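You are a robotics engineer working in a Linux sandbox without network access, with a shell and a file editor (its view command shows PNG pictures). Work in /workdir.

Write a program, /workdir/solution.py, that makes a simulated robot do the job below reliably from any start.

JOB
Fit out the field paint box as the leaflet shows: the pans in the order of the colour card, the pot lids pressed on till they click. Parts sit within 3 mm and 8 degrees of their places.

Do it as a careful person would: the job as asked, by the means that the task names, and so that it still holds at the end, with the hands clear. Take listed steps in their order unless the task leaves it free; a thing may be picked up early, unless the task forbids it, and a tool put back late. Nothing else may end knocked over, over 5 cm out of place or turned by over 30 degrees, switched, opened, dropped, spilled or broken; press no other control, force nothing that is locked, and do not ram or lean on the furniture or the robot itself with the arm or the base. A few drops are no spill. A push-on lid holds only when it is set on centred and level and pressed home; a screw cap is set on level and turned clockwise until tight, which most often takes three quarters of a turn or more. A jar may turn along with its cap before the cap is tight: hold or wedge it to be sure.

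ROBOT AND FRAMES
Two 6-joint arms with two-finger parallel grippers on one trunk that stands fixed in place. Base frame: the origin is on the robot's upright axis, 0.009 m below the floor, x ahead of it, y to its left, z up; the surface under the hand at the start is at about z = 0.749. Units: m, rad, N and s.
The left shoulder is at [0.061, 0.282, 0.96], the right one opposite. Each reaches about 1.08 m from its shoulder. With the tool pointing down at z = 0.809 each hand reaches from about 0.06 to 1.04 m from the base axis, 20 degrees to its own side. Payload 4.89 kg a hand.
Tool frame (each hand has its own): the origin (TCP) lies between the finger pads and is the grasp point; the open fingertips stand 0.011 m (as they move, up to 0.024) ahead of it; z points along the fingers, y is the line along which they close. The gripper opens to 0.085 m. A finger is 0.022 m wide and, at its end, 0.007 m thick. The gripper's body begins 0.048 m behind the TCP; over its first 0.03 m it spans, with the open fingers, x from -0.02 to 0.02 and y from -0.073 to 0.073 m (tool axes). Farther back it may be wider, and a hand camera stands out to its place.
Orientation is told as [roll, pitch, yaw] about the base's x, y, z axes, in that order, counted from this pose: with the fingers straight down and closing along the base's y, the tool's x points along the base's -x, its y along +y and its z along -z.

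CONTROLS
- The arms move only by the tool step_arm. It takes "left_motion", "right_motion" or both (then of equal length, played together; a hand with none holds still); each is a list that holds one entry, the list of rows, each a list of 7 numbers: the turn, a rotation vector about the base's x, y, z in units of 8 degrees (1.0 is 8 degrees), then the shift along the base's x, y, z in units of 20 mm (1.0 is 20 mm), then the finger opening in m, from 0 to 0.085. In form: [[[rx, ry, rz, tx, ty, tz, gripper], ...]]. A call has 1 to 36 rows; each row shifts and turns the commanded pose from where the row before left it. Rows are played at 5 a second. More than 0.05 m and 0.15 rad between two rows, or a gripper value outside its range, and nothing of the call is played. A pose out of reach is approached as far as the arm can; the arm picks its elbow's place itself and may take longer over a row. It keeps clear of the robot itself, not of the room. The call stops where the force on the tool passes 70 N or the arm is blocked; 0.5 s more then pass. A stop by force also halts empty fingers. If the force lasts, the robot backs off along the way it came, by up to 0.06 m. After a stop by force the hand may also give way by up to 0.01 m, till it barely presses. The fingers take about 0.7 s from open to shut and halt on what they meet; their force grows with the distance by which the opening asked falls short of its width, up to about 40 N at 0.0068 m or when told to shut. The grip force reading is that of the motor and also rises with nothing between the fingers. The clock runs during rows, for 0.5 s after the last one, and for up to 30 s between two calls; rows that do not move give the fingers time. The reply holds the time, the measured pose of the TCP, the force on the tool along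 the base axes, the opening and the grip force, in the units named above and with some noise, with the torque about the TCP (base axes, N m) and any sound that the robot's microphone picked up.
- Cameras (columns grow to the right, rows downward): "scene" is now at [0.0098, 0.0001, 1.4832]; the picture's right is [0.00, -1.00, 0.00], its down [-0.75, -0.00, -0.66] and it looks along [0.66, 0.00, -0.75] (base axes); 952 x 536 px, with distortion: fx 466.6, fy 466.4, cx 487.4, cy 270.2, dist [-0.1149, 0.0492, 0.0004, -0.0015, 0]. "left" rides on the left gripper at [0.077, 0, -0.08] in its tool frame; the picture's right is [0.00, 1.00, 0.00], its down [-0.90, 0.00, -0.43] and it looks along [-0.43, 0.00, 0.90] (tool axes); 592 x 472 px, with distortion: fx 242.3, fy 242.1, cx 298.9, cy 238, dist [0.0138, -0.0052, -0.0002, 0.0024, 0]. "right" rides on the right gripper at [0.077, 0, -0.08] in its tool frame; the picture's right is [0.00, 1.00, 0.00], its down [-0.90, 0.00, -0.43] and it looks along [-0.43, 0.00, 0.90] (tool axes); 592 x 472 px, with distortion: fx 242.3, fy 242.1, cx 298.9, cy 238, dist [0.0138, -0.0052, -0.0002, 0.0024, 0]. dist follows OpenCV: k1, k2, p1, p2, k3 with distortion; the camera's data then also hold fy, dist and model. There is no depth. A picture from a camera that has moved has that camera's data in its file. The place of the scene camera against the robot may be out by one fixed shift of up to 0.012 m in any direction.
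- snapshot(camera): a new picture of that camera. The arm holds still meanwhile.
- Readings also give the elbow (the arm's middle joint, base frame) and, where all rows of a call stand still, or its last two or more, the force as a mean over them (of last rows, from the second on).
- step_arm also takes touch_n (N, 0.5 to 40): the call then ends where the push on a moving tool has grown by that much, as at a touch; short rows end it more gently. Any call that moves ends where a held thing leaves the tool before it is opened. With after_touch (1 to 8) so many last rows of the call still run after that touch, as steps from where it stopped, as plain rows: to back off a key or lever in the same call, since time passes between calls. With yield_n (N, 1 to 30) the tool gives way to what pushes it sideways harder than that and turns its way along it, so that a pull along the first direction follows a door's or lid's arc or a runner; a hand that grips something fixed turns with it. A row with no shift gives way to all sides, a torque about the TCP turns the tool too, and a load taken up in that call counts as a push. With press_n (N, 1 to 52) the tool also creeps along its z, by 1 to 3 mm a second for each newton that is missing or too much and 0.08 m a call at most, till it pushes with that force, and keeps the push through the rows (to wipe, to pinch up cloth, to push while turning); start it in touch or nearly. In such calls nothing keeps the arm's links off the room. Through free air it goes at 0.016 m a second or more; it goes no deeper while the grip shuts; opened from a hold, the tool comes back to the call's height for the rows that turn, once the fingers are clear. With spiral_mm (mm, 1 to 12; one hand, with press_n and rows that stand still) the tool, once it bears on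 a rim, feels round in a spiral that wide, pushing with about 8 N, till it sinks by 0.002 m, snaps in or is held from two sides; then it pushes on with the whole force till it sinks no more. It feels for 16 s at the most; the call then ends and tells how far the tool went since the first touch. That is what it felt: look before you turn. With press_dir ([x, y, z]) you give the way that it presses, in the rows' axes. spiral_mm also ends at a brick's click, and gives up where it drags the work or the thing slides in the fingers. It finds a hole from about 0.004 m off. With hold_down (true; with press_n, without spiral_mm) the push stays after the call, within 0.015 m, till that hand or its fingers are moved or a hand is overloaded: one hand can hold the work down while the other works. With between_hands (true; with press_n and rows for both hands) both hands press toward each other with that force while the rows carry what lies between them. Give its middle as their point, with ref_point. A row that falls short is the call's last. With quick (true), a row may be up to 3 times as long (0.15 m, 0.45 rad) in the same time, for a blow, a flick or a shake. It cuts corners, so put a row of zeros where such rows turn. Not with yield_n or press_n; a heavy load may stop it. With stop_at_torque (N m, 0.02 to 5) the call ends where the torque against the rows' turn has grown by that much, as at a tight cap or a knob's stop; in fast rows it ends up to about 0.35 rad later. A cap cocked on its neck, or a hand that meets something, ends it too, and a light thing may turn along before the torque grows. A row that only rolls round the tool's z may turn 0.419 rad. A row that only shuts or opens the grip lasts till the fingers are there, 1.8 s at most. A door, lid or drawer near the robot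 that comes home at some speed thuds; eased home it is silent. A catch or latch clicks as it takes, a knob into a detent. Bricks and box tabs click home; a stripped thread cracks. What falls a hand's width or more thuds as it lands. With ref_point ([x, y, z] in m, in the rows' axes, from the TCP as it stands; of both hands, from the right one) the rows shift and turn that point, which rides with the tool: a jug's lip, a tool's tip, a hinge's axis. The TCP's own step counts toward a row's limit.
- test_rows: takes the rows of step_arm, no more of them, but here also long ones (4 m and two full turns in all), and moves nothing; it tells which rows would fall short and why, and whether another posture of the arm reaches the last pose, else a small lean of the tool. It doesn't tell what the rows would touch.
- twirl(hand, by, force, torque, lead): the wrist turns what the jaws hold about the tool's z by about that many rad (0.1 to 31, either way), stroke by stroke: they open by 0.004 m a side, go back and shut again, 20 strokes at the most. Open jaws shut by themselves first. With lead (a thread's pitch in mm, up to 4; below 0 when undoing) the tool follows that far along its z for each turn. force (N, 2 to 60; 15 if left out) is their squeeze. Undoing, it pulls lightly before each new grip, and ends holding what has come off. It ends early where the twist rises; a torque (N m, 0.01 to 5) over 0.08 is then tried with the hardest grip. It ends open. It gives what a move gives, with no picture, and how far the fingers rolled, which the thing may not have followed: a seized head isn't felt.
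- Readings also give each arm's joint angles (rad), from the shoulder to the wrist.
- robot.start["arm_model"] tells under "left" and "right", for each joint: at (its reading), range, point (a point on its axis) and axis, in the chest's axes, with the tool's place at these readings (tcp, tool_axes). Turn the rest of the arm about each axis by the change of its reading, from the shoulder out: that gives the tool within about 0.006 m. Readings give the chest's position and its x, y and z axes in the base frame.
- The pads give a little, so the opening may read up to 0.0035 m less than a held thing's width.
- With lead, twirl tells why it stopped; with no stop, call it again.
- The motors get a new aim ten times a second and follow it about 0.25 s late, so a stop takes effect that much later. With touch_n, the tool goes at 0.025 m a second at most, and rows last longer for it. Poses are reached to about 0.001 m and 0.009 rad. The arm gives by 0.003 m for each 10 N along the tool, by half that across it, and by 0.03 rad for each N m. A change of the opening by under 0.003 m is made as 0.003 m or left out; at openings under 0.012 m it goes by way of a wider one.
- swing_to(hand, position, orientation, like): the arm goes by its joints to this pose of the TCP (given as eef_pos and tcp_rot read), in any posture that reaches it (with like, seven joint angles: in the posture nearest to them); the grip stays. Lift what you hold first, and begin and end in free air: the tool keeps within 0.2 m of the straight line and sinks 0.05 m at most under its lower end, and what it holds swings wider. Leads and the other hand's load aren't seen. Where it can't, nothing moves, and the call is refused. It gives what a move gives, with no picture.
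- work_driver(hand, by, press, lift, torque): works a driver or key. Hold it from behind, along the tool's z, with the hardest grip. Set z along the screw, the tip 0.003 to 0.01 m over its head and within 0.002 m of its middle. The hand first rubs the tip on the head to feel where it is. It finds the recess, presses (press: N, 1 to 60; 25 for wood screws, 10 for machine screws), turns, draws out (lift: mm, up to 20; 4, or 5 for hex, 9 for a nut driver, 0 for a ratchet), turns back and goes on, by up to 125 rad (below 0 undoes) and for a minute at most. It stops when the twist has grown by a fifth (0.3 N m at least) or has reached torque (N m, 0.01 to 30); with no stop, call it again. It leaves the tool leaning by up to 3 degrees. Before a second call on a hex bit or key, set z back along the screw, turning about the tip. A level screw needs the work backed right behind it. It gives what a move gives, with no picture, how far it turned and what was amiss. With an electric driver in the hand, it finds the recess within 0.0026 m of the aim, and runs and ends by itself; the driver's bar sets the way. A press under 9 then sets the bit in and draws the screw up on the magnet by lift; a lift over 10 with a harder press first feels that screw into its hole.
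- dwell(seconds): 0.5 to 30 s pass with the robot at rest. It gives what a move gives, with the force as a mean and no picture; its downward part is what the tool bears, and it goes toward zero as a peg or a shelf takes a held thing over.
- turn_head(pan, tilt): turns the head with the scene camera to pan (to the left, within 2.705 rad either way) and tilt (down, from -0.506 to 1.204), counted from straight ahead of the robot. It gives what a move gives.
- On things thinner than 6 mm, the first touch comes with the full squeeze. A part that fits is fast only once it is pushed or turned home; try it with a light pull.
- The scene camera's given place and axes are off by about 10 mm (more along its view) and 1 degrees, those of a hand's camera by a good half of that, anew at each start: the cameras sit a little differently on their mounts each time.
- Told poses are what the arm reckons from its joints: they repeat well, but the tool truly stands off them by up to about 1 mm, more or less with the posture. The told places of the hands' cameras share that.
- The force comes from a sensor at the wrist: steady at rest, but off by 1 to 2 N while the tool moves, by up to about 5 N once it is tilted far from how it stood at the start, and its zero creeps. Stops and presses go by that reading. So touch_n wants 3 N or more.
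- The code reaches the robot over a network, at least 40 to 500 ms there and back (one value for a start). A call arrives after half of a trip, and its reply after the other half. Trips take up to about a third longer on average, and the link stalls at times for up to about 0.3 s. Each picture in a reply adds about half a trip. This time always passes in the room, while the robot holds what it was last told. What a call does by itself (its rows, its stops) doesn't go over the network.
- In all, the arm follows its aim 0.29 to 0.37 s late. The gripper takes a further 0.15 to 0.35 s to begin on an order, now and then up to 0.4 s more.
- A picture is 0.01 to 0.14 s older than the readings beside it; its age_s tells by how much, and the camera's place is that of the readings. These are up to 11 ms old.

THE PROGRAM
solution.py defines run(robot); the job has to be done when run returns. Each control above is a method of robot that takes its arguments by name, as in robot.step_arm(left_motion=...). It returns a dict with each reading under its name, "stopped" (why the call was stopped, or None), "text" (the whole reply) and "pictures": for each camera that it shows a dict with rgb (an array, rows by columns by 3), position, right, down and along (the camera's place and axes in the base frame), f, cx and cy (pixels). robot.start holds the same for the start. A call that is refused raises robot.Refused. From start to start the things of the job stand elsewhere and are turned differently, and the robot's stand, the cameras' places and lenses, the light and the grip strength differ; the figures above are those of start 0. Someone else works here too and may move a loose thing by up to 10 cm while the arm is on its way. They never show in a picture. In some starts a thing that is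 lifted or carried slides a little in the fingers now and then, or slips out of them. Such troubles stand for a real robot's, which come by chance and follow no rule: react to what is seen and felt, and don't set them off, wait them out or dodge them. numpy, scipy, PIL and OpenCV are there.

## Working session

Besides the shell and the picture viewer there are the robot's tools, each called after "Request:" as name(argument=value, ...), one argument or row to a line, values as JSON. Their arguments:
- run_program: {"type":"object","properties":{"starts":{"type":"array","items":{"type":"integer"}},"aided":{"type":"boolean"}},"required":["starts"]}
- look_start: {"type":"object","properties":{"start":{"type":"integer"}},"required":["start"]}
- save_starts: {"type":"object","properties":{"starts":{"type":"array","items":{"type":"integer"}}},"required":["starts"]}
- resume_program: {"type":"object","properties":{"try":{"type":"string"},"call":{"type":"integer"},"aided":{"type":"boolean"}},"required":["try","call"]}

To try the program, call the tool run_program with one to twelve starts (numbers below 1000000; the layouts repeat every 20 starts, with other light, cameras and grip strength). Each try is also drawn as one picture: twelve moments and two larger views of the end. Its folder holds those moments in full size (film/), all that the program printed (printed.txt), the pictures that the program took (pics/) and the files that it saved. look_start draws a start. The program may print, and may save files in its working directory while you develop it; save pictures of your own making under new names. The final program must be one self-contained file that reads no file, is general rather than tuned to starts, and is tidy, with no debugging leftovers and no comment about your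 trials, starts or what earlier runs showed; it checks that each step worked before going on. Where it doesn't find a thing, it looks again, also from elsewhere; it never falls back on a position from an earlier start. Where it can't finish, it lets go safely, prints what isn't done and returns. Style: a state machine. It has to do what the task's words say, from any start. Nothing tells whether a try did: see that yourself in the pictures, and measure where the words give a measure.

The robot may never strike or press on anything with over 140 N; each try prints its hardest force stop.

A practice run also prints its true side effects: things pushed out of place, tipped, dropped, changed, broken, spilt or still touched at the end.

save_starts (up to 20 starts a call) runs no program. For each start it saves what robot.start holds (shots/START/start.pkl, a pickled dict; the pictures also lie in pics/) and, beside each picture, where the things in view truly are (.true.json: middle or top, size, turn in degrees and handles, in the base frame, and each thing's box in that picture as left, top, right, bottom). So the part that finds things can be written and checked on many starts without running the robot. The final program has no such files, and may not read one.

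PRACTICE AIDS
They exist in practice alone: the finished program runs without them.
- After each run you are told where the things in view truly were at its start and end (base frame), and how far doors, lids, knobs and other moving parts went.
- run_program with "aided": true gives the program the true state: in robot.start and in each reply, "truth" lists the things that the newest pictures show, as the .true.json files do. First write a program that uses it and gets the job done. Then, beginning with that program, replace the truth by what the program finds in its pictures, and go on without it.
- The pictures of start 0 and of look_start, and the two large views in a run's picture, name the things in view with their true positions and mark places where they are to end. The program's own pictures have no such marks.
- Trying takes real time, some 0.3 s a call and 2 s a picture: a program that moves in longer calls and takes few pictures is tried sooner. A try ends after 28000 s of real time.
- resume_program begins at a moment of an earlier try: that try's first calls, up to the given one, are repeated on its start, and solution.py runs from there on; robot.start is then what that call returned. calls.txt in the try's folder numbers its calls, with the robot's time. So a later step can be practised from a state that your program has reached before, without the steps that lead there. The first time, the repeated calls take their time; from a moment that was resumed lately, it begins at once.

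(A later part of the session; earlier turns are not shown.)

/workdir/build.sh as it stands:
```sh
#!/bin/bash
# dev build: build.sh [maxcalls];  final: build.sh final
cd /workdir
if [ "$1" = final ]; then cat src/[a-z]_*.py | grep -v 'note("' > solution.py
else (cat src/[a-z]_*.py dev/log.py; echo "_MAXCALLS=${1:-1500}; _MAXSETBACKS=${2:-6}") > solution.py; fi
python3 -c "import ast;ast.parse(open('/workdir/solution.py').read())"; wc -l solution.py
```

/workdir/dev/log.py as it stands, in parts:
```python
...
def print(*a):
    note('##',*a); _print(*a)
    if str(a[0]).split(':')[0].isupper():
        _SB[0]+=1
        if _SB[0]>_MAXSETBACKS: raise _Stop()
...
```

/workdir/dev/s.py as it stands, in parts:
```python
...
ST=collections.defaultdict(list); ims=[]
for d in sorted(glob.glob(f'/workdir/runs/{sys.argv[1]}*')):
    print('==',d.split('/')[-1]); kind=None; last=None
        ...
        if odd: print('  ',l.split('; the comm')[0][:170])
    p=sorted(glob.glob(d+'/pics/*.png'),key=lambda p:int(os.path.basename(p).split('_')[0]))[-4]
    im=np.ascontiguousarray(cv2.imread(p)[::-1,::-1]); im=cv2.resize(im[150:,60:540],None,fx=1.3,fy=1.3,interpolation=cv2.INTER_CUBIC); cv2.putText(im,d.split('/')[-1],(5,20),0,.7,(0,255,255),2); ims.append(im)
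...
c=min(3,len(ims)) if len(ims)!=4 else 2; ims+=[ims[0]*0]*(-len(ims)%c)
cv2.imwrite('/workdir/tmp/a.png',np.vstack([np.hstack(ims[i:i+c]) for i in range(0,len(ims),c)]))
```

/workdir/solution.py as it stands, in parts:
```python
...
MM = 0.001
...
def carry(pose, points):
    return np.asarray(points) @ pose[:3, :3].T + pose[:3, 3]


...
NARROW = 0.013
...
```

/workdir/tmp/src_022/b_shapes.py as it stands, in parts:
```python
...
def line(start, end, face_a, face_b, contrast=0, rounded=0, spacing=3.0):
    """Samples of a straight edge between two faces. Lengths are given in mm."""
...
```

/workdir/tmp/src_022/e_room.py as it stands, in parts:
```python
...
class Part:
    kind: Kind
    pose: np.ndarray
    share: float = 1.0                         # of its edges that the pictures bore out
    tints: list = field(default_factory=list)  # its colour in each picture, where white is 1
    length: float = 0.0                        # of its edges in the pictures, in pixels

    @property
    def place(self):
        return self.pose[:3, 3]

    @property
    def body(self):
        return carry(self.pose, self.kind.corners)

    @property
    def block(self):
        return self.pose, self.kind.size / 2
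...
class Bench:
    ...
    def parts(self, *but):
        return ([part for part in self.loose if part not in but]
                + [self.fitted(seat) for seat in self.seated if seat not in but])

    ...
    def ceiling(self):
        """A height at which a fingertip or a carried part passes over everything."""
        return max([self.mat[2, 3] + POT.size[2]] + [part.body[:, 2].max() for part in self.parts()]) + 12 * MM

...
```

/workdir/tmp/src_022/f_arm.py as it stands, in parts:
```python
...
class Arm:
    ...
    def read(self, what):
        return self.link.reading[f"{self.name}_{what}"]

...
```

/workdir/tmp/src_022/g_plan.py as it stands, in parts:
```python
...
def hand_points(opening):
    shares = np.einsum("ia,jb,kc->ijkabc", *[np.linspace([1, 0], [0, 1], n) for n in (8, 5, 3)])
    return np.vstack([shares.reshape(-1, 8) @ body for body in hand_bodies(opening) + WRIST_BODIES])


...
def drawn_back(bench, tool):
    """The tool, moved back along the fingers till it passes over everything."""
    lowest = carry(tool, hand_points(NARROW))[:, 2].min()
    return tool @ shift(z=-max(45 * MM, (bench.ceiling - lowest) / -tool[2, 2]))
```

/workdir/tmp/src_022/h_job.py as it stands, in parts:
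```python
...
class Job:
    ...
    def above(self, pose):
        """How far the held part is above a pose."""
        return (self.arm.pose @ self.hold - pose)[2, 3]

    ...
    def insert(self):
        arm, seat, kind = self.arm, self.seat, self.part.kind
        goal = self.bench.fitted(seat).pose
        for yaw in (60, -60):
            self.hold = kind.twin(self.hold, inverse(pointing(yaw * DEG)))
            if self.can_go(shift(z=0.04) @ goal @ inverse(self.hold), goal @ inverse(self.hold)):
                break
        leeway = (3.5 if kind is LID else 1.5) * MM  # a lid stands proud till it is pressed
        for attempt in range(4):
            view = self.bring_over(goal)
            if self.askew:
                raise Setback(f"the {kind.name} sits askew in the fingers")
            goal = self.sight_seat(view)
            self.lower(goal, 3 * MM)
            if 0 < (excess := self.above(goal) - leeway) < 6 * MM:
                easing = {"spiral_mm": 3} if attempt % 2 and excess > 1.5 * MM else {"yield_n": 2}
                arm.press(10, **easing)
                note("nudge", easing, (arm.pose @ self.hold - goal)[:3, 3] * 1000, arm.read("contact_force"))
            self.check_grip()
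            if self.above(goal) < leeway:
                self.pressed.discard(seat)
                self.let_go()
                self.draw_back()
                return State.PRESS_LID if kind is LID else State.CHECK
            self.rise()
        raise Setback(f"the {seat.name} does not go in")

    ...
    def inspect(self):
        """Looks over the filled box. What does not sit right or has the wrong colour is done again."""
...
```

```bash
cd /workdir && ls runs/023_start764 runs/023_start764/film; ls runs/023_start764/pics | tail -20; sed -n 66,100p runs/023_start764/calls.txt | cut -c1-220
```

```text
runs/023_start764:
calls.txt
film
film.png
pics
printed.txt
solution.py

runs/023_start764/film:
00_0s.png
01_30s.png
02_77s.png
03_115s.png
04_149s.png
05_190s.png
06_258s.png
07_326s.png
08_406s.png
09_504s.png
10_659s.png
11_788s.png
440_left.json
440_left.png
446_left.json
446_left.png
449_left.json
449_left.png
452_left.json
452_left.png
455_left.json
455_left.png
458_left.json
458_left.png
462_left.json
462_left.png
465_left.json
465_left.png
468_left.json
468_left.png
471_left.json
471_left.png
66 95.2 s step_arm
67 95.5 s snapshot
68 95.8 s test_rows
69 97.8 s step_arm
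70 98.1 s snapshot
71 114.9 s step_arm
72 115.1 s test_rows
73 118.2 s step_arm
74 118.4 s snapshot
75 122.0 s step_arm
76 124.5 s step_arm
77 126.3 s step_arm
78 126.5 s test_rows
79 130.8 s step_arm
80 131.0 s snapshot
81 133.6 s step_arm
82 137.4 s step_arm
83 139.1 s step_arm
84 141.0 s step_arm
85 141.2 s snapshot
86 145.0 s step_arm
87 145.2 s test_rows
88 148.7 s step_arm
89 148.9 s snapshot
90 152.4 s step_arm
91 154.3 s step_arm
92 156.2 s step_arm
93 157.8 s step_arm
94 158.0 s test_rows
95 161.1 s step_arm
96 161.3 s snapshot
97 161.6 s test_rows
98 163.5 s step_arm
99 163.7 s snapshot
100 164.0 s test_rows
```

View /workdir/runs/023_start887/film.png

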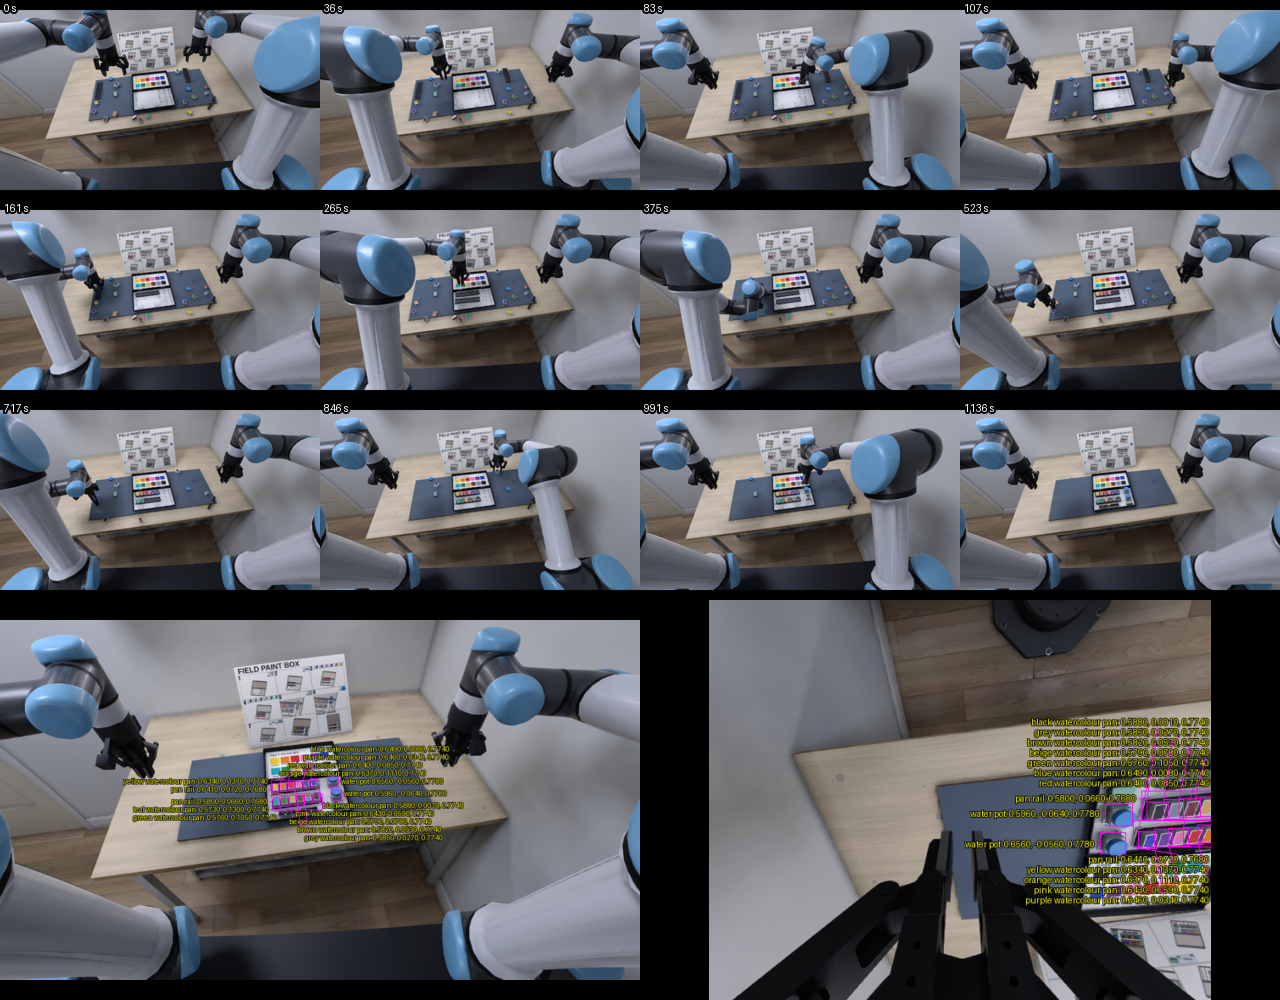

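```bash
cd /workdir/dev && cat > e.py <<'E'
"""e.py runprefix : two inspection pictures of each try -> tmp/a.png"""
import sys,glob,os,cv2,numpy as np
ims=[]
for d in sorted(glob.glob(f'/workdir/runs/{sys.argv[1]}*')):
    ps=sorted(glob.glob(d+'/pics/*.png'),key=lambda p:int(os.path.basename(p).split('_')[0]))
    row=[]
    for k,(x0,x1,y0,y1) in ((-8,(120,500,150,440)),(-1,(100,480,130,420))):
        im=np.ascontiguousarray(cv2.imread(ps[k])[::-1,::-1][y0:y1,x0:x1]); row.append(im)
    im=np.hstack(row); cv2.putText(im,d.split('_')[-1],(5,20),0,.6,(0,255,255),2); ims.append(im)
ims+=[ims[0]*0]*(-len(ims)%2)
cv2.imwrite('/workdir/tmp/a.png',np.vstack([np.hstack(ims[i:i+2]) for i in range(0,len(ims),2)]))
E
python3 e.py 023
```

```text
(no output)
```

View /workdir/tmp/a.png

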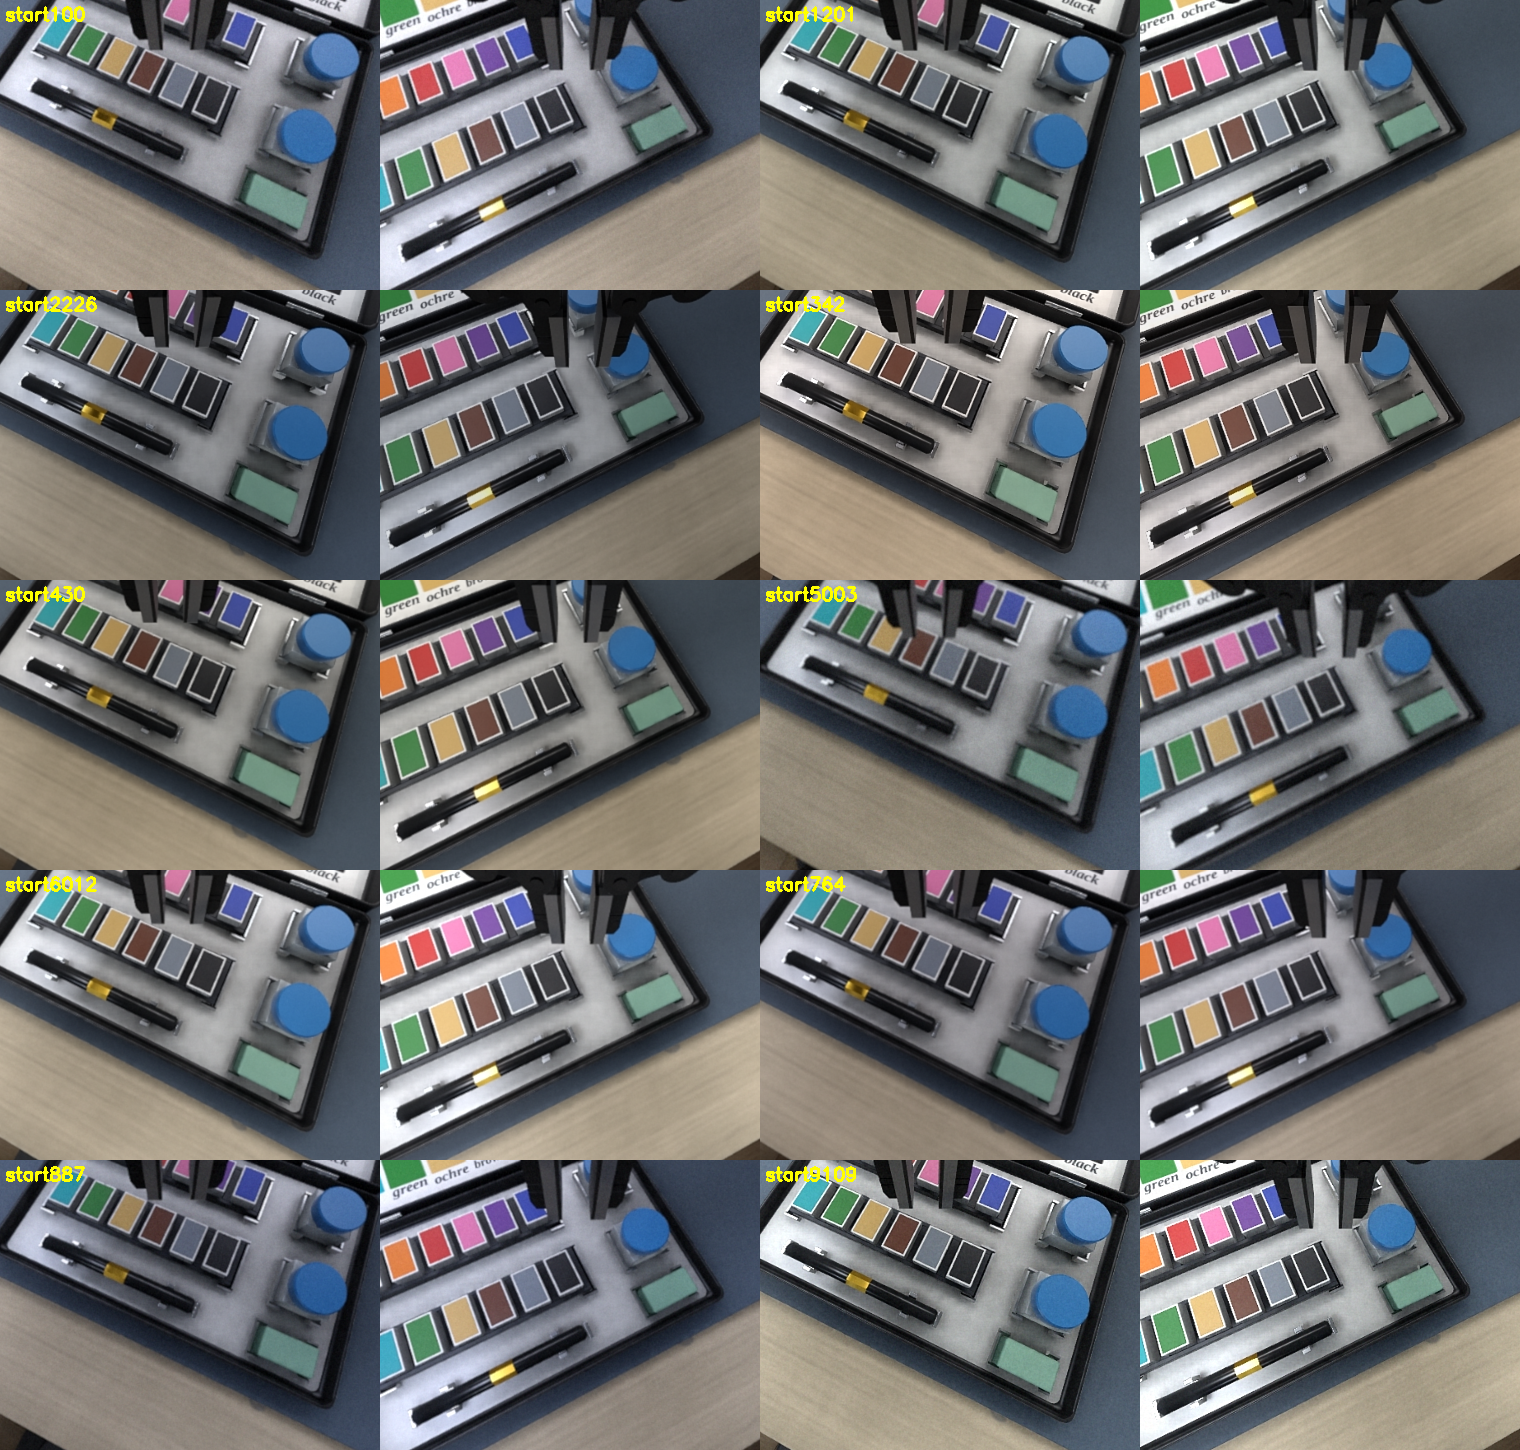

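```bash
cd /workdir/dev && cat > p.py <<'E'
"""p.py run:call ... : pictures of a final-build run by call number -> tmp/a.png"""
import sys,glob,os,cv2,numpy as np
ims=[]
for a in sys.argv[1:]:
    r,c=a.split(':'); d=glob.glob(f'/workdir/runs/{r}')[0]
    snaps=[int(l.split()[0]) for l in open(d+'/calls.txt') if 'snapshot' in l]
    ps=sorted(glob.glob(d+'/pics/*.png'),key=lambda p:int(os.path.basename(p).split('_')[0]))[-len(snaps):]
    for c in c.split(','):
        i=next(i for i,s in enumerate(snaps) if s>=int(c))
        im=np.ascontiguousarray(cv2.imread(ps[i])[::-1,::-1]); cv2.putText(im,f'{r} {snaps[i]}',(5,460),0,.6,(0,255,255),2); ims.append(im)
ims+=[ims[0]*0]*(-len(ims)%3)
cv2.imwrite('/workdir/tmp/a.png',np.vstack([np.hstack(ims[i:i+3]) for i in range(0,len(ims),3)]))
E
awk '{printf "%s:%s ",$1,substr($4,1,4)} NR==150{exit}' ../runs/023_start887/calls.txt | cut -c520-; echo; awk 'NR>85{printf "%s:%s ",$1,substr($4,1,4)} NR==125{exit}' ../runs/023_start764/calls.txt; echo;  awk 'NR>100{printf "%s:%s ",$1,substr($4,1,4)} NR==260{exit}' ../runs/023_start1201/calls.txt
```

```text
67:snap 68:test 69:step 70:snap 71:test 72:step 73:snap 74:step 75:step 76:step 77:test 78:step 79:snap 80:step 81:step 82:step 83:step 84:snap 85:step 86:test 87:step 88:snap 89:step 90:step 91:step 92:test 93:step 94:step 95:step 96:test 97:step 98:snap 99:test 100:step 101:snap 102:test 103:step 104:snap 105:test 106:step 107:snap 108:test 109:step 110:snap 111:step 112:step 113:step 114:step 115:test 116:step 117:snap 118:test 119:step 120:snap 121:test 122:step 123:snap 124:test 125:step 126:snap 127:test 128:step 129:snap 130:step 131:step 132:step 133:test 134:step 135:snap 136:step 137:step 138:step 139:step 140:snap 141:test 142:step 143:snap 144:test 145:step 146:snap 147:test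 148:test 149:step 150:snap 

86:step 87:test 88:step 89:snap 90:step 91:step 92:step 93:step 94:test 95:step 96:snap 97:test 98:step 99:snap 100:test 101:step 102:snap 103:test 104:step 105:snap 106:test 107:step 108:snap 109:step 110:step 111:step 112:test 113:step 114:snap 115:step 116:step 117:step 118:step 119:snap 120:test 121:step 122:snap 123:step 124:step 125:step 
101:step 102:snap 103:test 104:step 105:snap 106:test 107:step 108:snap 109:test 110:step 111:snap 112:step 113:step 114:step 115:test 116:step 117:snap 118:step 119:step 120:step 121:step 122:snap 123:test 124:step 125:snap 126:step 127:step 128:step 129:test 130:step 131:snap 132:step 133:step 134:step 135:step 136:snap 137:step 138:test 139:step 140:snap 141:step 142:step 143:step 144:test 145:step 146:snap 147:step 148:step 149:step 150:step 151:snap 152:step 153:test 154:step 155:snap 156:step 157:step 158:step 159:test 160:step 161:snap 162:step 163:step 164:step 165:step 166:step 167:snap 168:step 169:step 170:step 171:step 172:step 173:snap 174:step 175:step 176:step 177:step 178:step 179:snap 180:step 181:step 182:step 183:step 184:step 185:test 186:step 187:step 188:step 189:test 190:step 191:snap 192:test 193:step 194:snap 195:test 196:step 197:snap 198:test 199:step 200:snap 201:test 202:test 203:step 204:snap 205:step 206:step 207:step 208:step 209:snap 210:step 211:step 212:step 213:step 214:test 215:step 216:snap 217:test 218:step 219:snap 220:test 221:step 222:snap 223:test 224:step 225:snap 226:test 227:step 228:snap 229:step 230:step 231:step 232:test 233:step 234:snap 235:step 236:step 237:step 238:step 239:snap 240:step 241:test 242:step 243:snap 244:step 245:step 246:step 247:test 248:step 249:snap 250:step 251:step 252:step 253:step 254:snap 255:test 256:step 257:snap 258:step 259:step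 260:step 
```

```bash
cd /workdir/dev && python3 p.py 023_start764:89,96,108 023_start887:110,117,129 023_start1201:161,167,179
```

```text
(no output)
```

View /workdir/tmp/a.png

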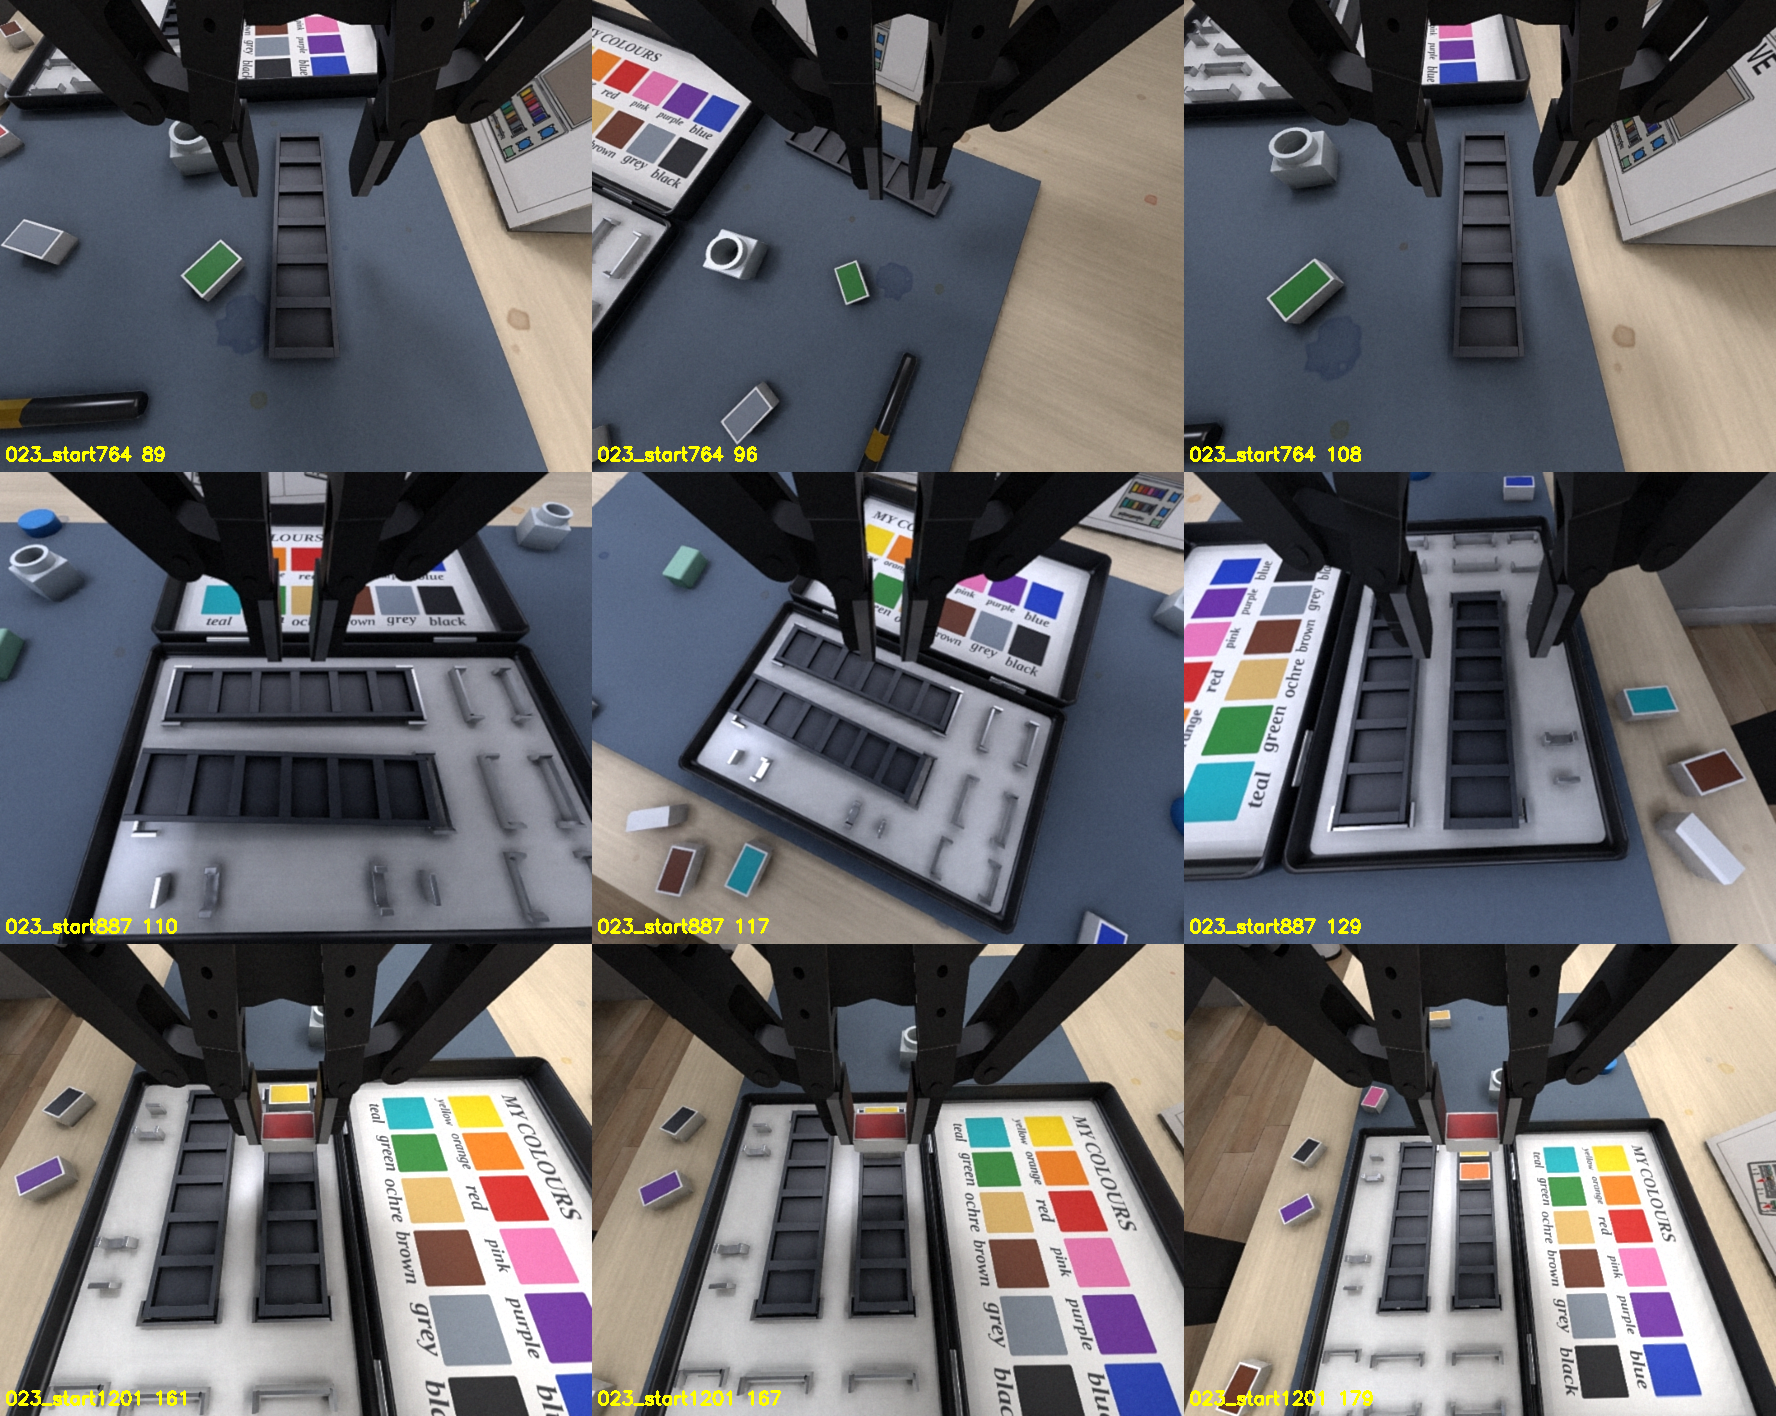

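```bash
cd /workdir && python3 - <<'E'
import glob,os,json
d='runs/023_start1201'
snaps=[int(l.split()[0]) for l in open(d+'/calls.txt') if 'snapshot' in l]
ps=sorted(glob.glob(d+'/pics/*.json'),key=lambda p:int(os.path.basename(p).split('_')[0]))[-len(snaps):]
for s,p in zip(snaps,ps):
    if 140<s<212: j=json.load(open(p)); print(s,os.path.basename(p),j['position'],j['along'])
E
sed -n 153,190p runs/023_start1201/calls.txt | tr '\n' ';'; ./build.sh 215
```

```text
146 168_left.json [0.5719, -0.0568, 0.8902] [0.0371, 0.4319, -0.9012]
151 174_left.json [0.572, -0.058, 0.9038] [0.0451, 0.4311, -0.9012]
155 178_right.json [0.335, -0.2174, 0.8857] [0.1389, -0.4052, -0.9036]
161 185_right.json [0.5693, -0.0826, 0.889] [0.0409, 0.4327, -0.9006]
167 192_right.json [0.5703, -0.0819, 0.9143] [0.0386, 0.4288, -0.9025]
173 199_right.json [0.5695, -0.0803, 0.9399] [0.0464, 0.4272, -0.903]
179 205_right.json [0.57, -0.0804, 0.9672] [0.0414, 0.4219, -0.9057]
191 218_right.json [0.5223, -0.1913, 0.9366] [0.2547, 0.0962, -0.9622]
194 222_right.json [0.623, -0.1911, 0.9366] [0.254, 0.0877, -0.9633]
197 225_right.json [0.6258, -0.0842, 0.9369] [0.2299, -0.1365, -0.9636]
200 228_right.json [0.5254, -0.0845, 0.9364] [0.2301, -0.1362, -0.9636]
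204 233_right.json [0.496, -0.0677, 0.8961] [0.5247, -0.2239, -0.8213]
209 238_right.json [0.5682, -0.1702, 0.8632] [0.5072, -0.4954, -0.7052]
153 257.7 s test_rows;154 260.6 s step_arm;155 260.7 s snapshot;156 263.9 s step_arm;157 265.7 s step_arm;158 267.4 s step_arm;159 267.5 s test_rows;160 272.7 s step_arm;161 272.8 s snapshot;162 275.2 s step_arm;163 278.6 s step_arm;164 280.9 s step_arm;165 282.7 s step_arm;166 284.0 s step_arm;167 284.1 s snapshot;168 287.6 s step_arm;169 290.7 s step_arm;170 293.0 s step_arm;171 295.2 s step_arm;172 296.5 s step_arm;173 296.6 s snapshot;174 301.3 s step_arm;175 304.2 s step_arm;176 306.6 s step_arm;177 309.0 s step_arm;178 310.4 s step_arm;179 310.5 s snapshot;180 315.9 s step_arm;181 318.9 s step_arm;182 321.3 s step_arm;183 323.8 s step_arm;184 325.2 s step_arm;185 325.3 s test_rows;186 327.3 s step_arm;187 328.9 s step_arm;188 330.4 s step_arm;189 330.5 s test_rows;190 332.5 s step_arm;1672 solution.py
```

Request:
run_program(
  starts=[1201],
)

```text
start 1201: the program ran to its end; ended at 354 s after 215 calls; force stops 0; side effects: paints green is still touched; picture: runs/024_start1201/film.png
truly, at the start (base frame, m): pan rail middle [0.662, 0.306, 0.743], turned 38.0 degrees; pan rail middle [0.706, -0.349, 0.743], turned -98.0 degrees; yellow watercolour pan middle [0.517, -0.272, 0.746], turned -112.0 degrees; orange watercolour pan middle [0.473, 0.317, 0.746], turned -172.0 degrees; red watercolour pan middle [0.36, -0.289, 0.737], turned -71.0 degrees; pink watercolour pan middle [0.471, 0.138, 0.746], turned 159.0 degrees; purple watercolour pan middle [0.4, 0.008, 0.737], turned 119.0 degrees; blue watercolour pan middle [0.445, -0.429, 0.746], turned 77.0 degrees; teal watercolour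 pan middle [0.56, 0.352, 0.746], turned 95.0 degrees; green watercolour pan middle [0.39, -0.41, 0.744], turned 130.0 degrees; beige watercolour pan middle [0.558, 0.285, 0.746], turned -89.0 degrees; brown watercolour pan middle [0.385, -0.133, 0.737], turned 161.0 degrees; grey watercolour pan middle [0.421, -0.325, 0.746], turned -29.0 degrees; black watercolour pan middle [0.397, 0.077, 0.737], turned -30.0 degrees; water pot middle [0.628, 0.137, 0.753], turned -102.0 degrees; water pot middle [0.625, -0.452, 0.753], turned 87.0 degrees
truly, at the end (base frame, m): pan rail middle [0.577, -0.019, 0.749], turned 85.0 degrees; pan rail middle [0.516, -0.014, 0.749], turned -95.0 degrees; yellow watercolour pan middle [0.583, 0.045, 0.755], turned -95.0 degrees; orange watercolour pan middle [0.581, 0.019, 0.755], turned -95.0 degrees; red watercolour pan middle [0.578, -0.006, 0.755], turned 85.0 degrees; pink watercolour pan middle [0.577, -0.032, 0.755], turned -95.0 degrees; purple watercolour pan middle [0.574, -0.058, 0.755], turned -95.0 degrees; blue watercolour pan middle [0.571, -0.084, 0.755], turned 85.0 degrees; teal watercolour pan middle [0.522, 0.051, 0.755], turned -96.0 degrees; green watercolour pan middle [0.389, -0.41, 0.744], turned 131.0 degrees; beige watercolour pan middle [0.558, 0.285, 0.746], turned -89.0 degrees; brown watercolour pan middle [0.385, -0.133, 0.737], turned 161.0 degrees; grey watercolour pan middle [0.421, -0.325, 0.746], turned -29.0 degrees; black watercolour pan middle [0.397, 0.077, 0.737], turned -30.0 degrees; water pot middle [0.628, 0.137, 0.753], turned -102.0 degrees; water pot middle [0.625, -0.452, 0.753], turned 87.0 degrees
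cut
real 220 cpu 27
```

```bash
cd /workdir/dev && grep -n "pan 3" -A7 ../runs/024_start1201/notes.txt | head -12; python3 - <<'E'
import glob,os,cv2,numpy as np,re
def pic(r,c):
    d='/workdir/runs/'+r
    snaps=[int(l.split()[0]) for l in open(d+'/calls.txt') if 'snapshot' in l]
    ps=sorted(glob.glob(d+'/pics/*.png'),key=lambda p:int(os.path.basename(p).split('_')[0]))[-len(snaps):]
    return cv2.imread(ps[snaps.index(c)])[::-1,::-1]
L=open('/workdir/runs/024_start1201/notes.txt').read().split('\n')
i=next(i for i,l in enumerate(L) if 'plan pan 3' in l); c=int(next(l for l in L[i:] if 'in hand' in l).split()[0])
ims=[]
for r,k in (('024_start1201',c),('023_start1201',161),('023_start1201',167),('023_start1201',179)):
    im=cv2.resize(np.ascontiguousarray(pic(r,k)[140:230,245:335]),None,fx=5,fy=5,interpolation=cv2.INTER_CUBIC)
    for y in (140,260,335): cv2.line(im,(0,y),(60,y),(0,255,255),1); cv2.line(im,(390,y),(450,y),(0,255,255),1)
    cv2.putText(im,f'{r} {k}',(5,440),0,.6,(0,255,255),2); ims.append(im)
cv2.imwrite('/workdir/tmp/a.png',np.hstack(ims))
E
```

```text
64:131 plan pan 3 of the card right yaw -71.31 lean 0.00  0
65-133 pre 0.99 [-0.11 0.48 -0.02] 0.12
66-135 gripped -0.10 19.10 [0.80 0.30 0.80] [-0.20 0.37 0.16]
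67-139 in hand 0.97 [-0.29 0.08 -0.00 0.00 -0.00 -0.04]
68-139 box 1.00 2815.11 [0.09 -0.12 -0.01]
69-141 lowered [-0.21 0.35 0.41] [0.90 0.50 1.00] True
70-144 box 1.00 2845.55 [0.28 -0.10 0.05]
71:144 sits pan 3 of the card 1 0.98 [-0.32 0.65 0.03 0.29 -0.04 -0.04]
72-144 way 0.00 0.00 False
73-146 plan pan 4 of the card left yaw -21.26 lean 0.00  0
74-148 pre 1.00 [0.24 0.20 -0.01] 0.10
75-150 gripped -0.10 18.90 [-0.10 -0.20 0.70] [0.38 0.02 -0.12]
```

View /workdir/tmp/a.png

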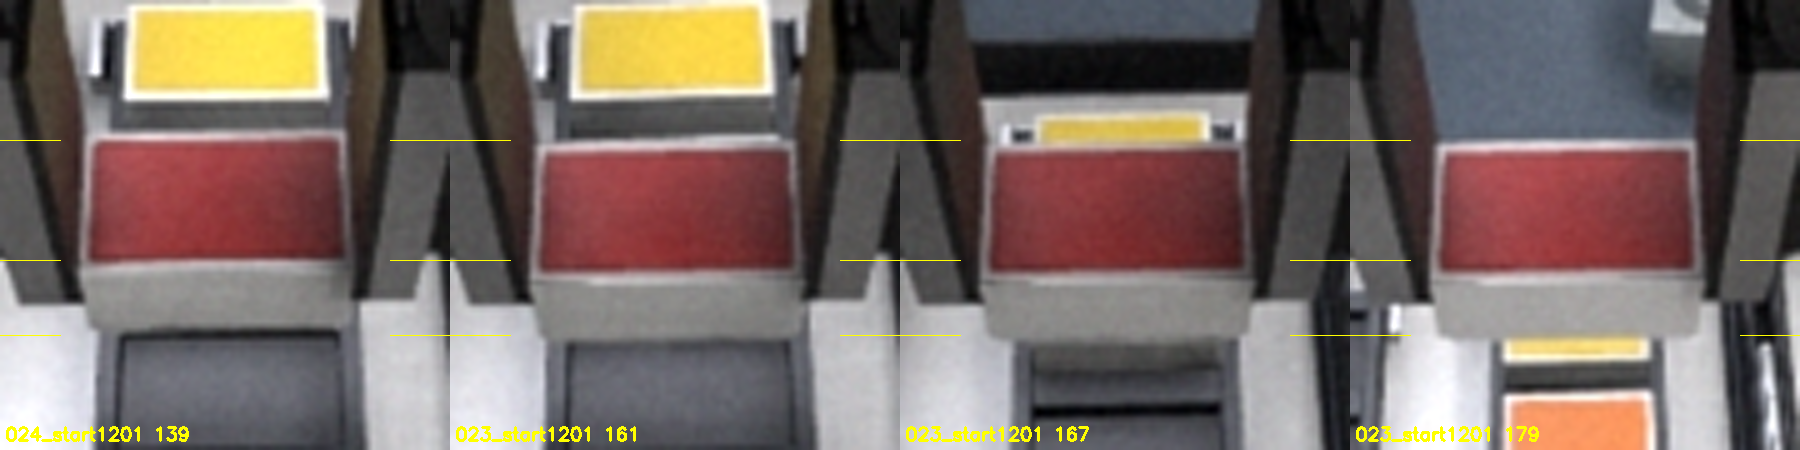

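```bash
cd /workdir && python3 - <<'E'
import glob,pickle
for d in sorted(glob.glob('runs/01[789]*')+glob.glob('runs/02[012]*')):
    try: f=open(d+'/log.pkl','rb')
    except: continue
    n=-1; last=None
    while True:
        try: name,kw,rep=pickle.load(f)
        except Exception: break
        n+=1
        if name=='step_arm' and isinstance(rep,dict):
            for s in ('left','right'):
                if s+'_motion' in kw:
                    o=kw[s+'_motion'][0][-1][6]
                    if abs(o-0.0019)<1e-4: print(d,n,s,rep[s+'_gripper_width'],rep[s+'_gripper_force'],rep[s+'_eef_pos'],rep[s+'_contact_force'],rep['stopped'] and rep['stopped'][:60])
E
grep -n "ceiling" src/*.py
```

```text
runs/018_start6 76 left 0.0059 43.4 [0.6844, 0.3081, 0.7748] [0.2, 0.2, 0.3] None
runs/018_start6 77 left 0.0059 43.5 [0.6848, 0.3082, 0.8158] [-0.2, 0.1, -1.0] None
runs/018_start6 79 left 0.0059 43.5 [0.5397, 0.0025, 0.8151] [0.2, 0.2, -0.1] None
runs/018_start6 81 left 0.0059 43.8 [0.5417, 0.0014, 0.7918] [0.1, 0.4, 0.1] None
runs/018_start6 82 left 0.0059 44.0 [0.5417, 0.0013, 0.7809] [-0.6, 0.3, 3.5] None
runs/018_start6 91 right 0.0059 43.1 [0.6613, -0.3841, 0.7742] [0.0, -1.1, 0.4] None
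runs/018_start6 92 right 0.0059 43.8 [0.6611, -0.3843, 0.8148] [0.3, -0.2, 0.3] None
runs/018_start6 94 right 0.0059 43.7 [0.481, 0.0098, 0.8149] [0.5, -0.8, 0.2] None
runs/018_start6 96 right 0.0059 43.3 [0.4812, 0.0097, 0.7913] [0.0, -0.6, 0.2] None
runs/018_start6 97 right 0.0059 43.7 [0.481, 0.0095, 0.7803] [0.4, -0.4, 1.0] stopped in row 16 (right hand): the force on the tool change
runs/018_start8 76 left 0.006 35.0 [0.7493, 0.269, 0.7792] [0.0, -0.4, -0.3] None
runs/018_start8 77 left 0.006 34.6 [0.7493, 0.2689, 0.8202] [-0.2, -0.7, -0.8] None
runs/018_start8 79 left 0.0019 0.1 [0.5925, 0.0608, 0.8202] [0.2, -0.7, -0.4] stopped in row 12 (left hand): the held thing left the tool;
runs/018_start8 98 left 0.006 35.2 [0.625, 0.1059, 0.8012] [0.0, -0.1, 0.8] None
runs/018_start8 99 left 0.006 34.7 [0.625, 0.1058, 0.8212] [0.2, -0.3, -1.5] None
runs/018_start8 101 left 0.006 34.7 [0.579, 0.042, 0.8214] [0.2, -0.5, 0.1] None
runs/018_start8 103 left 0.006 34.4 [0.578, 0.0406, 0.796] [0.2, -0.5, -0.3] None
runs/018_start8 104 left 0.006 34.8 [0.5784, 0.0404, 0.7853] [0.4, -0.3, 1.2] stopped in row 16 (left hand): the force on the tool changed
runs/018_start8 113 right 0.006 34.8 [0.6849, -0.3671, 0.7803] [-0.6, -0.4, 0.0] None
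runs/018_start8 114 right 0.006 34.8 [0.6849, -0.3671, 0.8205] [0.0, 0.3, -1.2] None
runs/018_start8 116 right 0.006 35.1 [0.517, 0.0436, 0.8207] [0.4, 0.2, -0.3] None
runs/018_start8 118 right 0.006 35.3 [0.5177, 0.0445, 0.797] [0.3, 0.1, -0.1] None
runs/018_start8 119 right 0.006 34.5 [0.5178, 0.044, 0.7864] [0.0, 0.7, 0.8] stopped in row 16 (right hand): the force on the tool change
runs/019_start6 76 left 0.0059 43.3 [0.6841, 0.308, 0.7743] [-0.6, -0.2, 0.6] None
runs/019_start6 77 left 0.0059 43.7 [0.6845, 0.3081, 0.8143] [-0.2, 0.1, -0.5] None
runs/019_start6 79 left 0.0059 44.0 [0.5415, 0.0031, 0.814] [-0.1, 0.1, -0.2] None
runs/019_start6 81 left 0.0059 44.0 [0.5418, 0.0015, 0.7909] [0.1, 0.3, 0.3] None
runs/019_start6 82 left 0.0059 43.5 [0.5414, 0.0014, 0.7801] [-0.4, 0.0, 1.0] stopped in row 16 (left hand): the force on the tool changed
runs/019_start6 91 right 0.0059 43.9 [0.6613, -0.3848, 0.7749] [0.5, -0.6, 0.7] None
runs/019_start6 92 right 0.0059 43.9 [0.6606, -0.385, 0.8154] [-0.5, -0.3, -0.1] None
runs/019_start6 94 right 0.0059 43.7 [0.4807, 0.0095, 0.8157] [0.1, -1.0, -0.1] None
runs/019_start6 96 right 0.0059 44.0 [0.4812, 0.0088, 0.7916] [-0.4, -0.3, 0.2] None
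runs/019_start6 97 right 0.0059 43.6 [0.481, 0.0087, 0.7811] [0.4, -0.6, 1.2] stopped in row 16 (right hand): the force on the tool change
runs/019_start8 76 left 0.006 34.8 [0.7494, 0.2684, 0.7792] [-0.4, 0.3, 0.1] None
runs/019_start8 77 left 0.006 34.7 [0.7495, 0.2686, 0.8204] [-0.3, -0.5, 0.0] None
runs/019_start8 79 left 0.006 35.2 [0.5795, 0.0421, 0.8204] [0.7, -0.1, 0.2] None
runs/019_start8 81 left 0.006 34.7 [0.5776, 0.0403, 0.7958] [0.0, -0.3, 0.0] None
runs/019_start8 82 left 0.006 34.9 [0.5779, 0.0405, 0.7849] [0.1, -0.6, 1.3] stopped in row 16 (left hand): the force on the tool changed
runs/019_start8 91 right 0.006 34.6 [0.6841, -0.3672, 0.7802] [-1.2, -0.4, 0.2] None
runs/019_start8 92 right 0.006 34.8 [0.684, -0.3673, 0.8206] [0.0, 0.1, -1.0] None
runs/019_start8 94 right 0.006 34.9 [0.5166, 0.0454, 0.8206] [-0.1, -0.4, -0.8] None
runs/019_start8 96 right 0.006 34.9 [0.5164, 0.0451, 0.7971] [-0.7, -0.4, -1.0] None
runs/019_start8 97 right 0.006 35.6 [0.5167, 0.0445, 0.7875] [0.1, 0.2, -0.4] stopped in row 15 (right hand): the force on the tool change
src/e_room.py:93:    def ceiling(self):
src/g_plan.py:110:    return tool @ shift(z=-max(45 * MM, (bench.ceiling - lowest) / -tool[2, 2]))
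src/h_job.py:81:        return shift(z=max(0.0, self.bench.ceiling - lowest)) @ tool
```

```bash
cd /workdir/dev && python3 - <<'E'
from sub import sub
import inspect,sub as S
print(inspect.getsource(S))
E
cd /workdir && python3 - <<'E'
def sub(p,*pairs):
    s=open(p).read()
    for a,b in pairs:
        assert s.count(a)==1,a
        s=s.replace(a,b)
    open(p,'w').write(s)
sub('src/e_room.py',('''    @property
    def ceiling(self):
''','''    def ceiling(self, *but):
'''),("[part.body[:, 2].max() for part in self.parts()])","[part.body[:, 2].max() for part in self.parts(*but)])"))
sub('src/g_plan.py',("(bench.ceiling - lowest)","(bench.ceiling() - lowest)"))
sub('src/h_job.py',('''        lowest = carry(tool, hand_points(NARROW))[:, 2].min()
        if self.hold is not None:
            kind, pose = self.part.kind, tool @ self.hold
''','''        lowest, ceiling = carry(tool, hand_points(NARROW))[:, 2].min(), self.bench.ceiling()
        if self.hold is not None:
            kind, pose, ceiling = self.part.kind, tool @ self.hold, self.bench.ceiling(self.part)
'''),("max(0.0, self.bench.ceiling - lowest)","max(0.0, ceiling - lowest)"),
("            if self.above(goal) < leeway:\n","            if self.above(goal) < leeway + attempt * 0.6 * MM:  # it may have slid down the pads; the check will tell\n"))
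E
./build.sh final; python3 dev/lint.py; awk 'length>120' solution.py; cat dev/faults.py
```

```text
def sub(p,*pairs):
    p='/workdir/src/'+p; s=open(p).read()
    for a,b in pairs:
        assert s.count(a)==1,(p,a,s.count(a)); s=s.replace(a,b)
    open(p,'w').write(s)

1599 solution.py
unused local recalibrate tints
unused local recalibrate tints
undefined set()


_rng=[]; _dropped=Counter(); _F={}
_bo=Job.bring_over; _ch=Job.choose; _ss=Job.sight_seat; _pf=Job.part_for; _ins=Job.inspect
def _setup(j):
    if not _rng:
        seed=int(abs(j.link.robot.start["left_eef_pos"][0])*1e4)+_SEED
        _rng.append(np.random.default_rng(seed)); r=_rng[0]
        _F.update(box=r.integers(3,19) if r.random()<_PBOX else -1, swap=list(r.choice(12,2,replace=False)) if r.random()<_PSWAP else None,
                  jam=SEATS[r.integers(0,20)] if r.random()<_PJAM else None)
        if _F['swap']: _F['box']=-1
        note('FAULTS',_F['box'],_F['swap'],_F['jam'] and _F['jam'].name)
    return _rng[0]
def _bring(j,pose):
    r=_setup(j); k=j.part.kind
    if _dropped[k]<(2 if k is PAN else 1) and distance(j.arm.pose,pose)>0.1 and r.random()<_PDROP*(0.25 if k is PAN else 1):
        _dropped[k]+=1
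        goal=raised(j.bench,pose@inverse(j.hold),carry(pose,k.corners)); rows=j.arm.rows([goal],0.025,0.14)
        j.arm.play(rows[:max(1,round(len(rows)*r.uniform(0.55,1.0)))]); j.arm.aim=j.arm.pose
        j.arm.grip(j.arm.width+0.01); j.arm.grip(j.grasp.width-0.004); note('FAULT drop',k.name)
        raise Setback('dropped on purpose')
    return _bo(j,pose)
def _choose(j):
    r=_setup(j)
    if len(j.bench.seated)==_F['box']:
        _F['box']=-1; arm=j.arm; b=j.bench.box; s=r.choice([-1,1]); x=r.uniform(100,125)
        t=lambda y,z: shift(*carry(b,np.array([x,y*s,z])*MM)+fingertip(0)*Z)@pointing(0)
        arm.opening=0.0; arm.move(t(105,50)); arm.move(t(105,3),pace=0.01); far=r.uniform(125,150); arm.move(t(far,3),pace=0.003); arm.move(t(far-5,3),t(far-5,50),pace=0.01)
        note('FAULT box pushed',s*(far-120))
    return _ch(j)
def _sight(j,view):
    g=_ss(j,view)
    return g@shift(0.007,0.007) if j.seat is _F.get('jam') and j.tries[j.seat]==1 and j.hold is not None else g
def _part_for(j,seat):
    _setup(j)
    if _F['swap'] and 'done' not in _F and all(j.card):
        a,b=_F['swap']; j.card[a],j.card[b]=j.card[b],j.card[a]; _F['done']=1
    return _pf(j,seat)
def _inspect(j):
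    if _F.get('done')==1:
        a,b=_F['swap']; j.card[a],j.card[b]=j.card[b],j.card[a]; _F['done']=2
    return _ins(j)
Job.bring_over=_bring; Job.choose=_choose; Job.sight_seat=_sight; Job.part_for=_part_for; Job.inspect=_inspect
```

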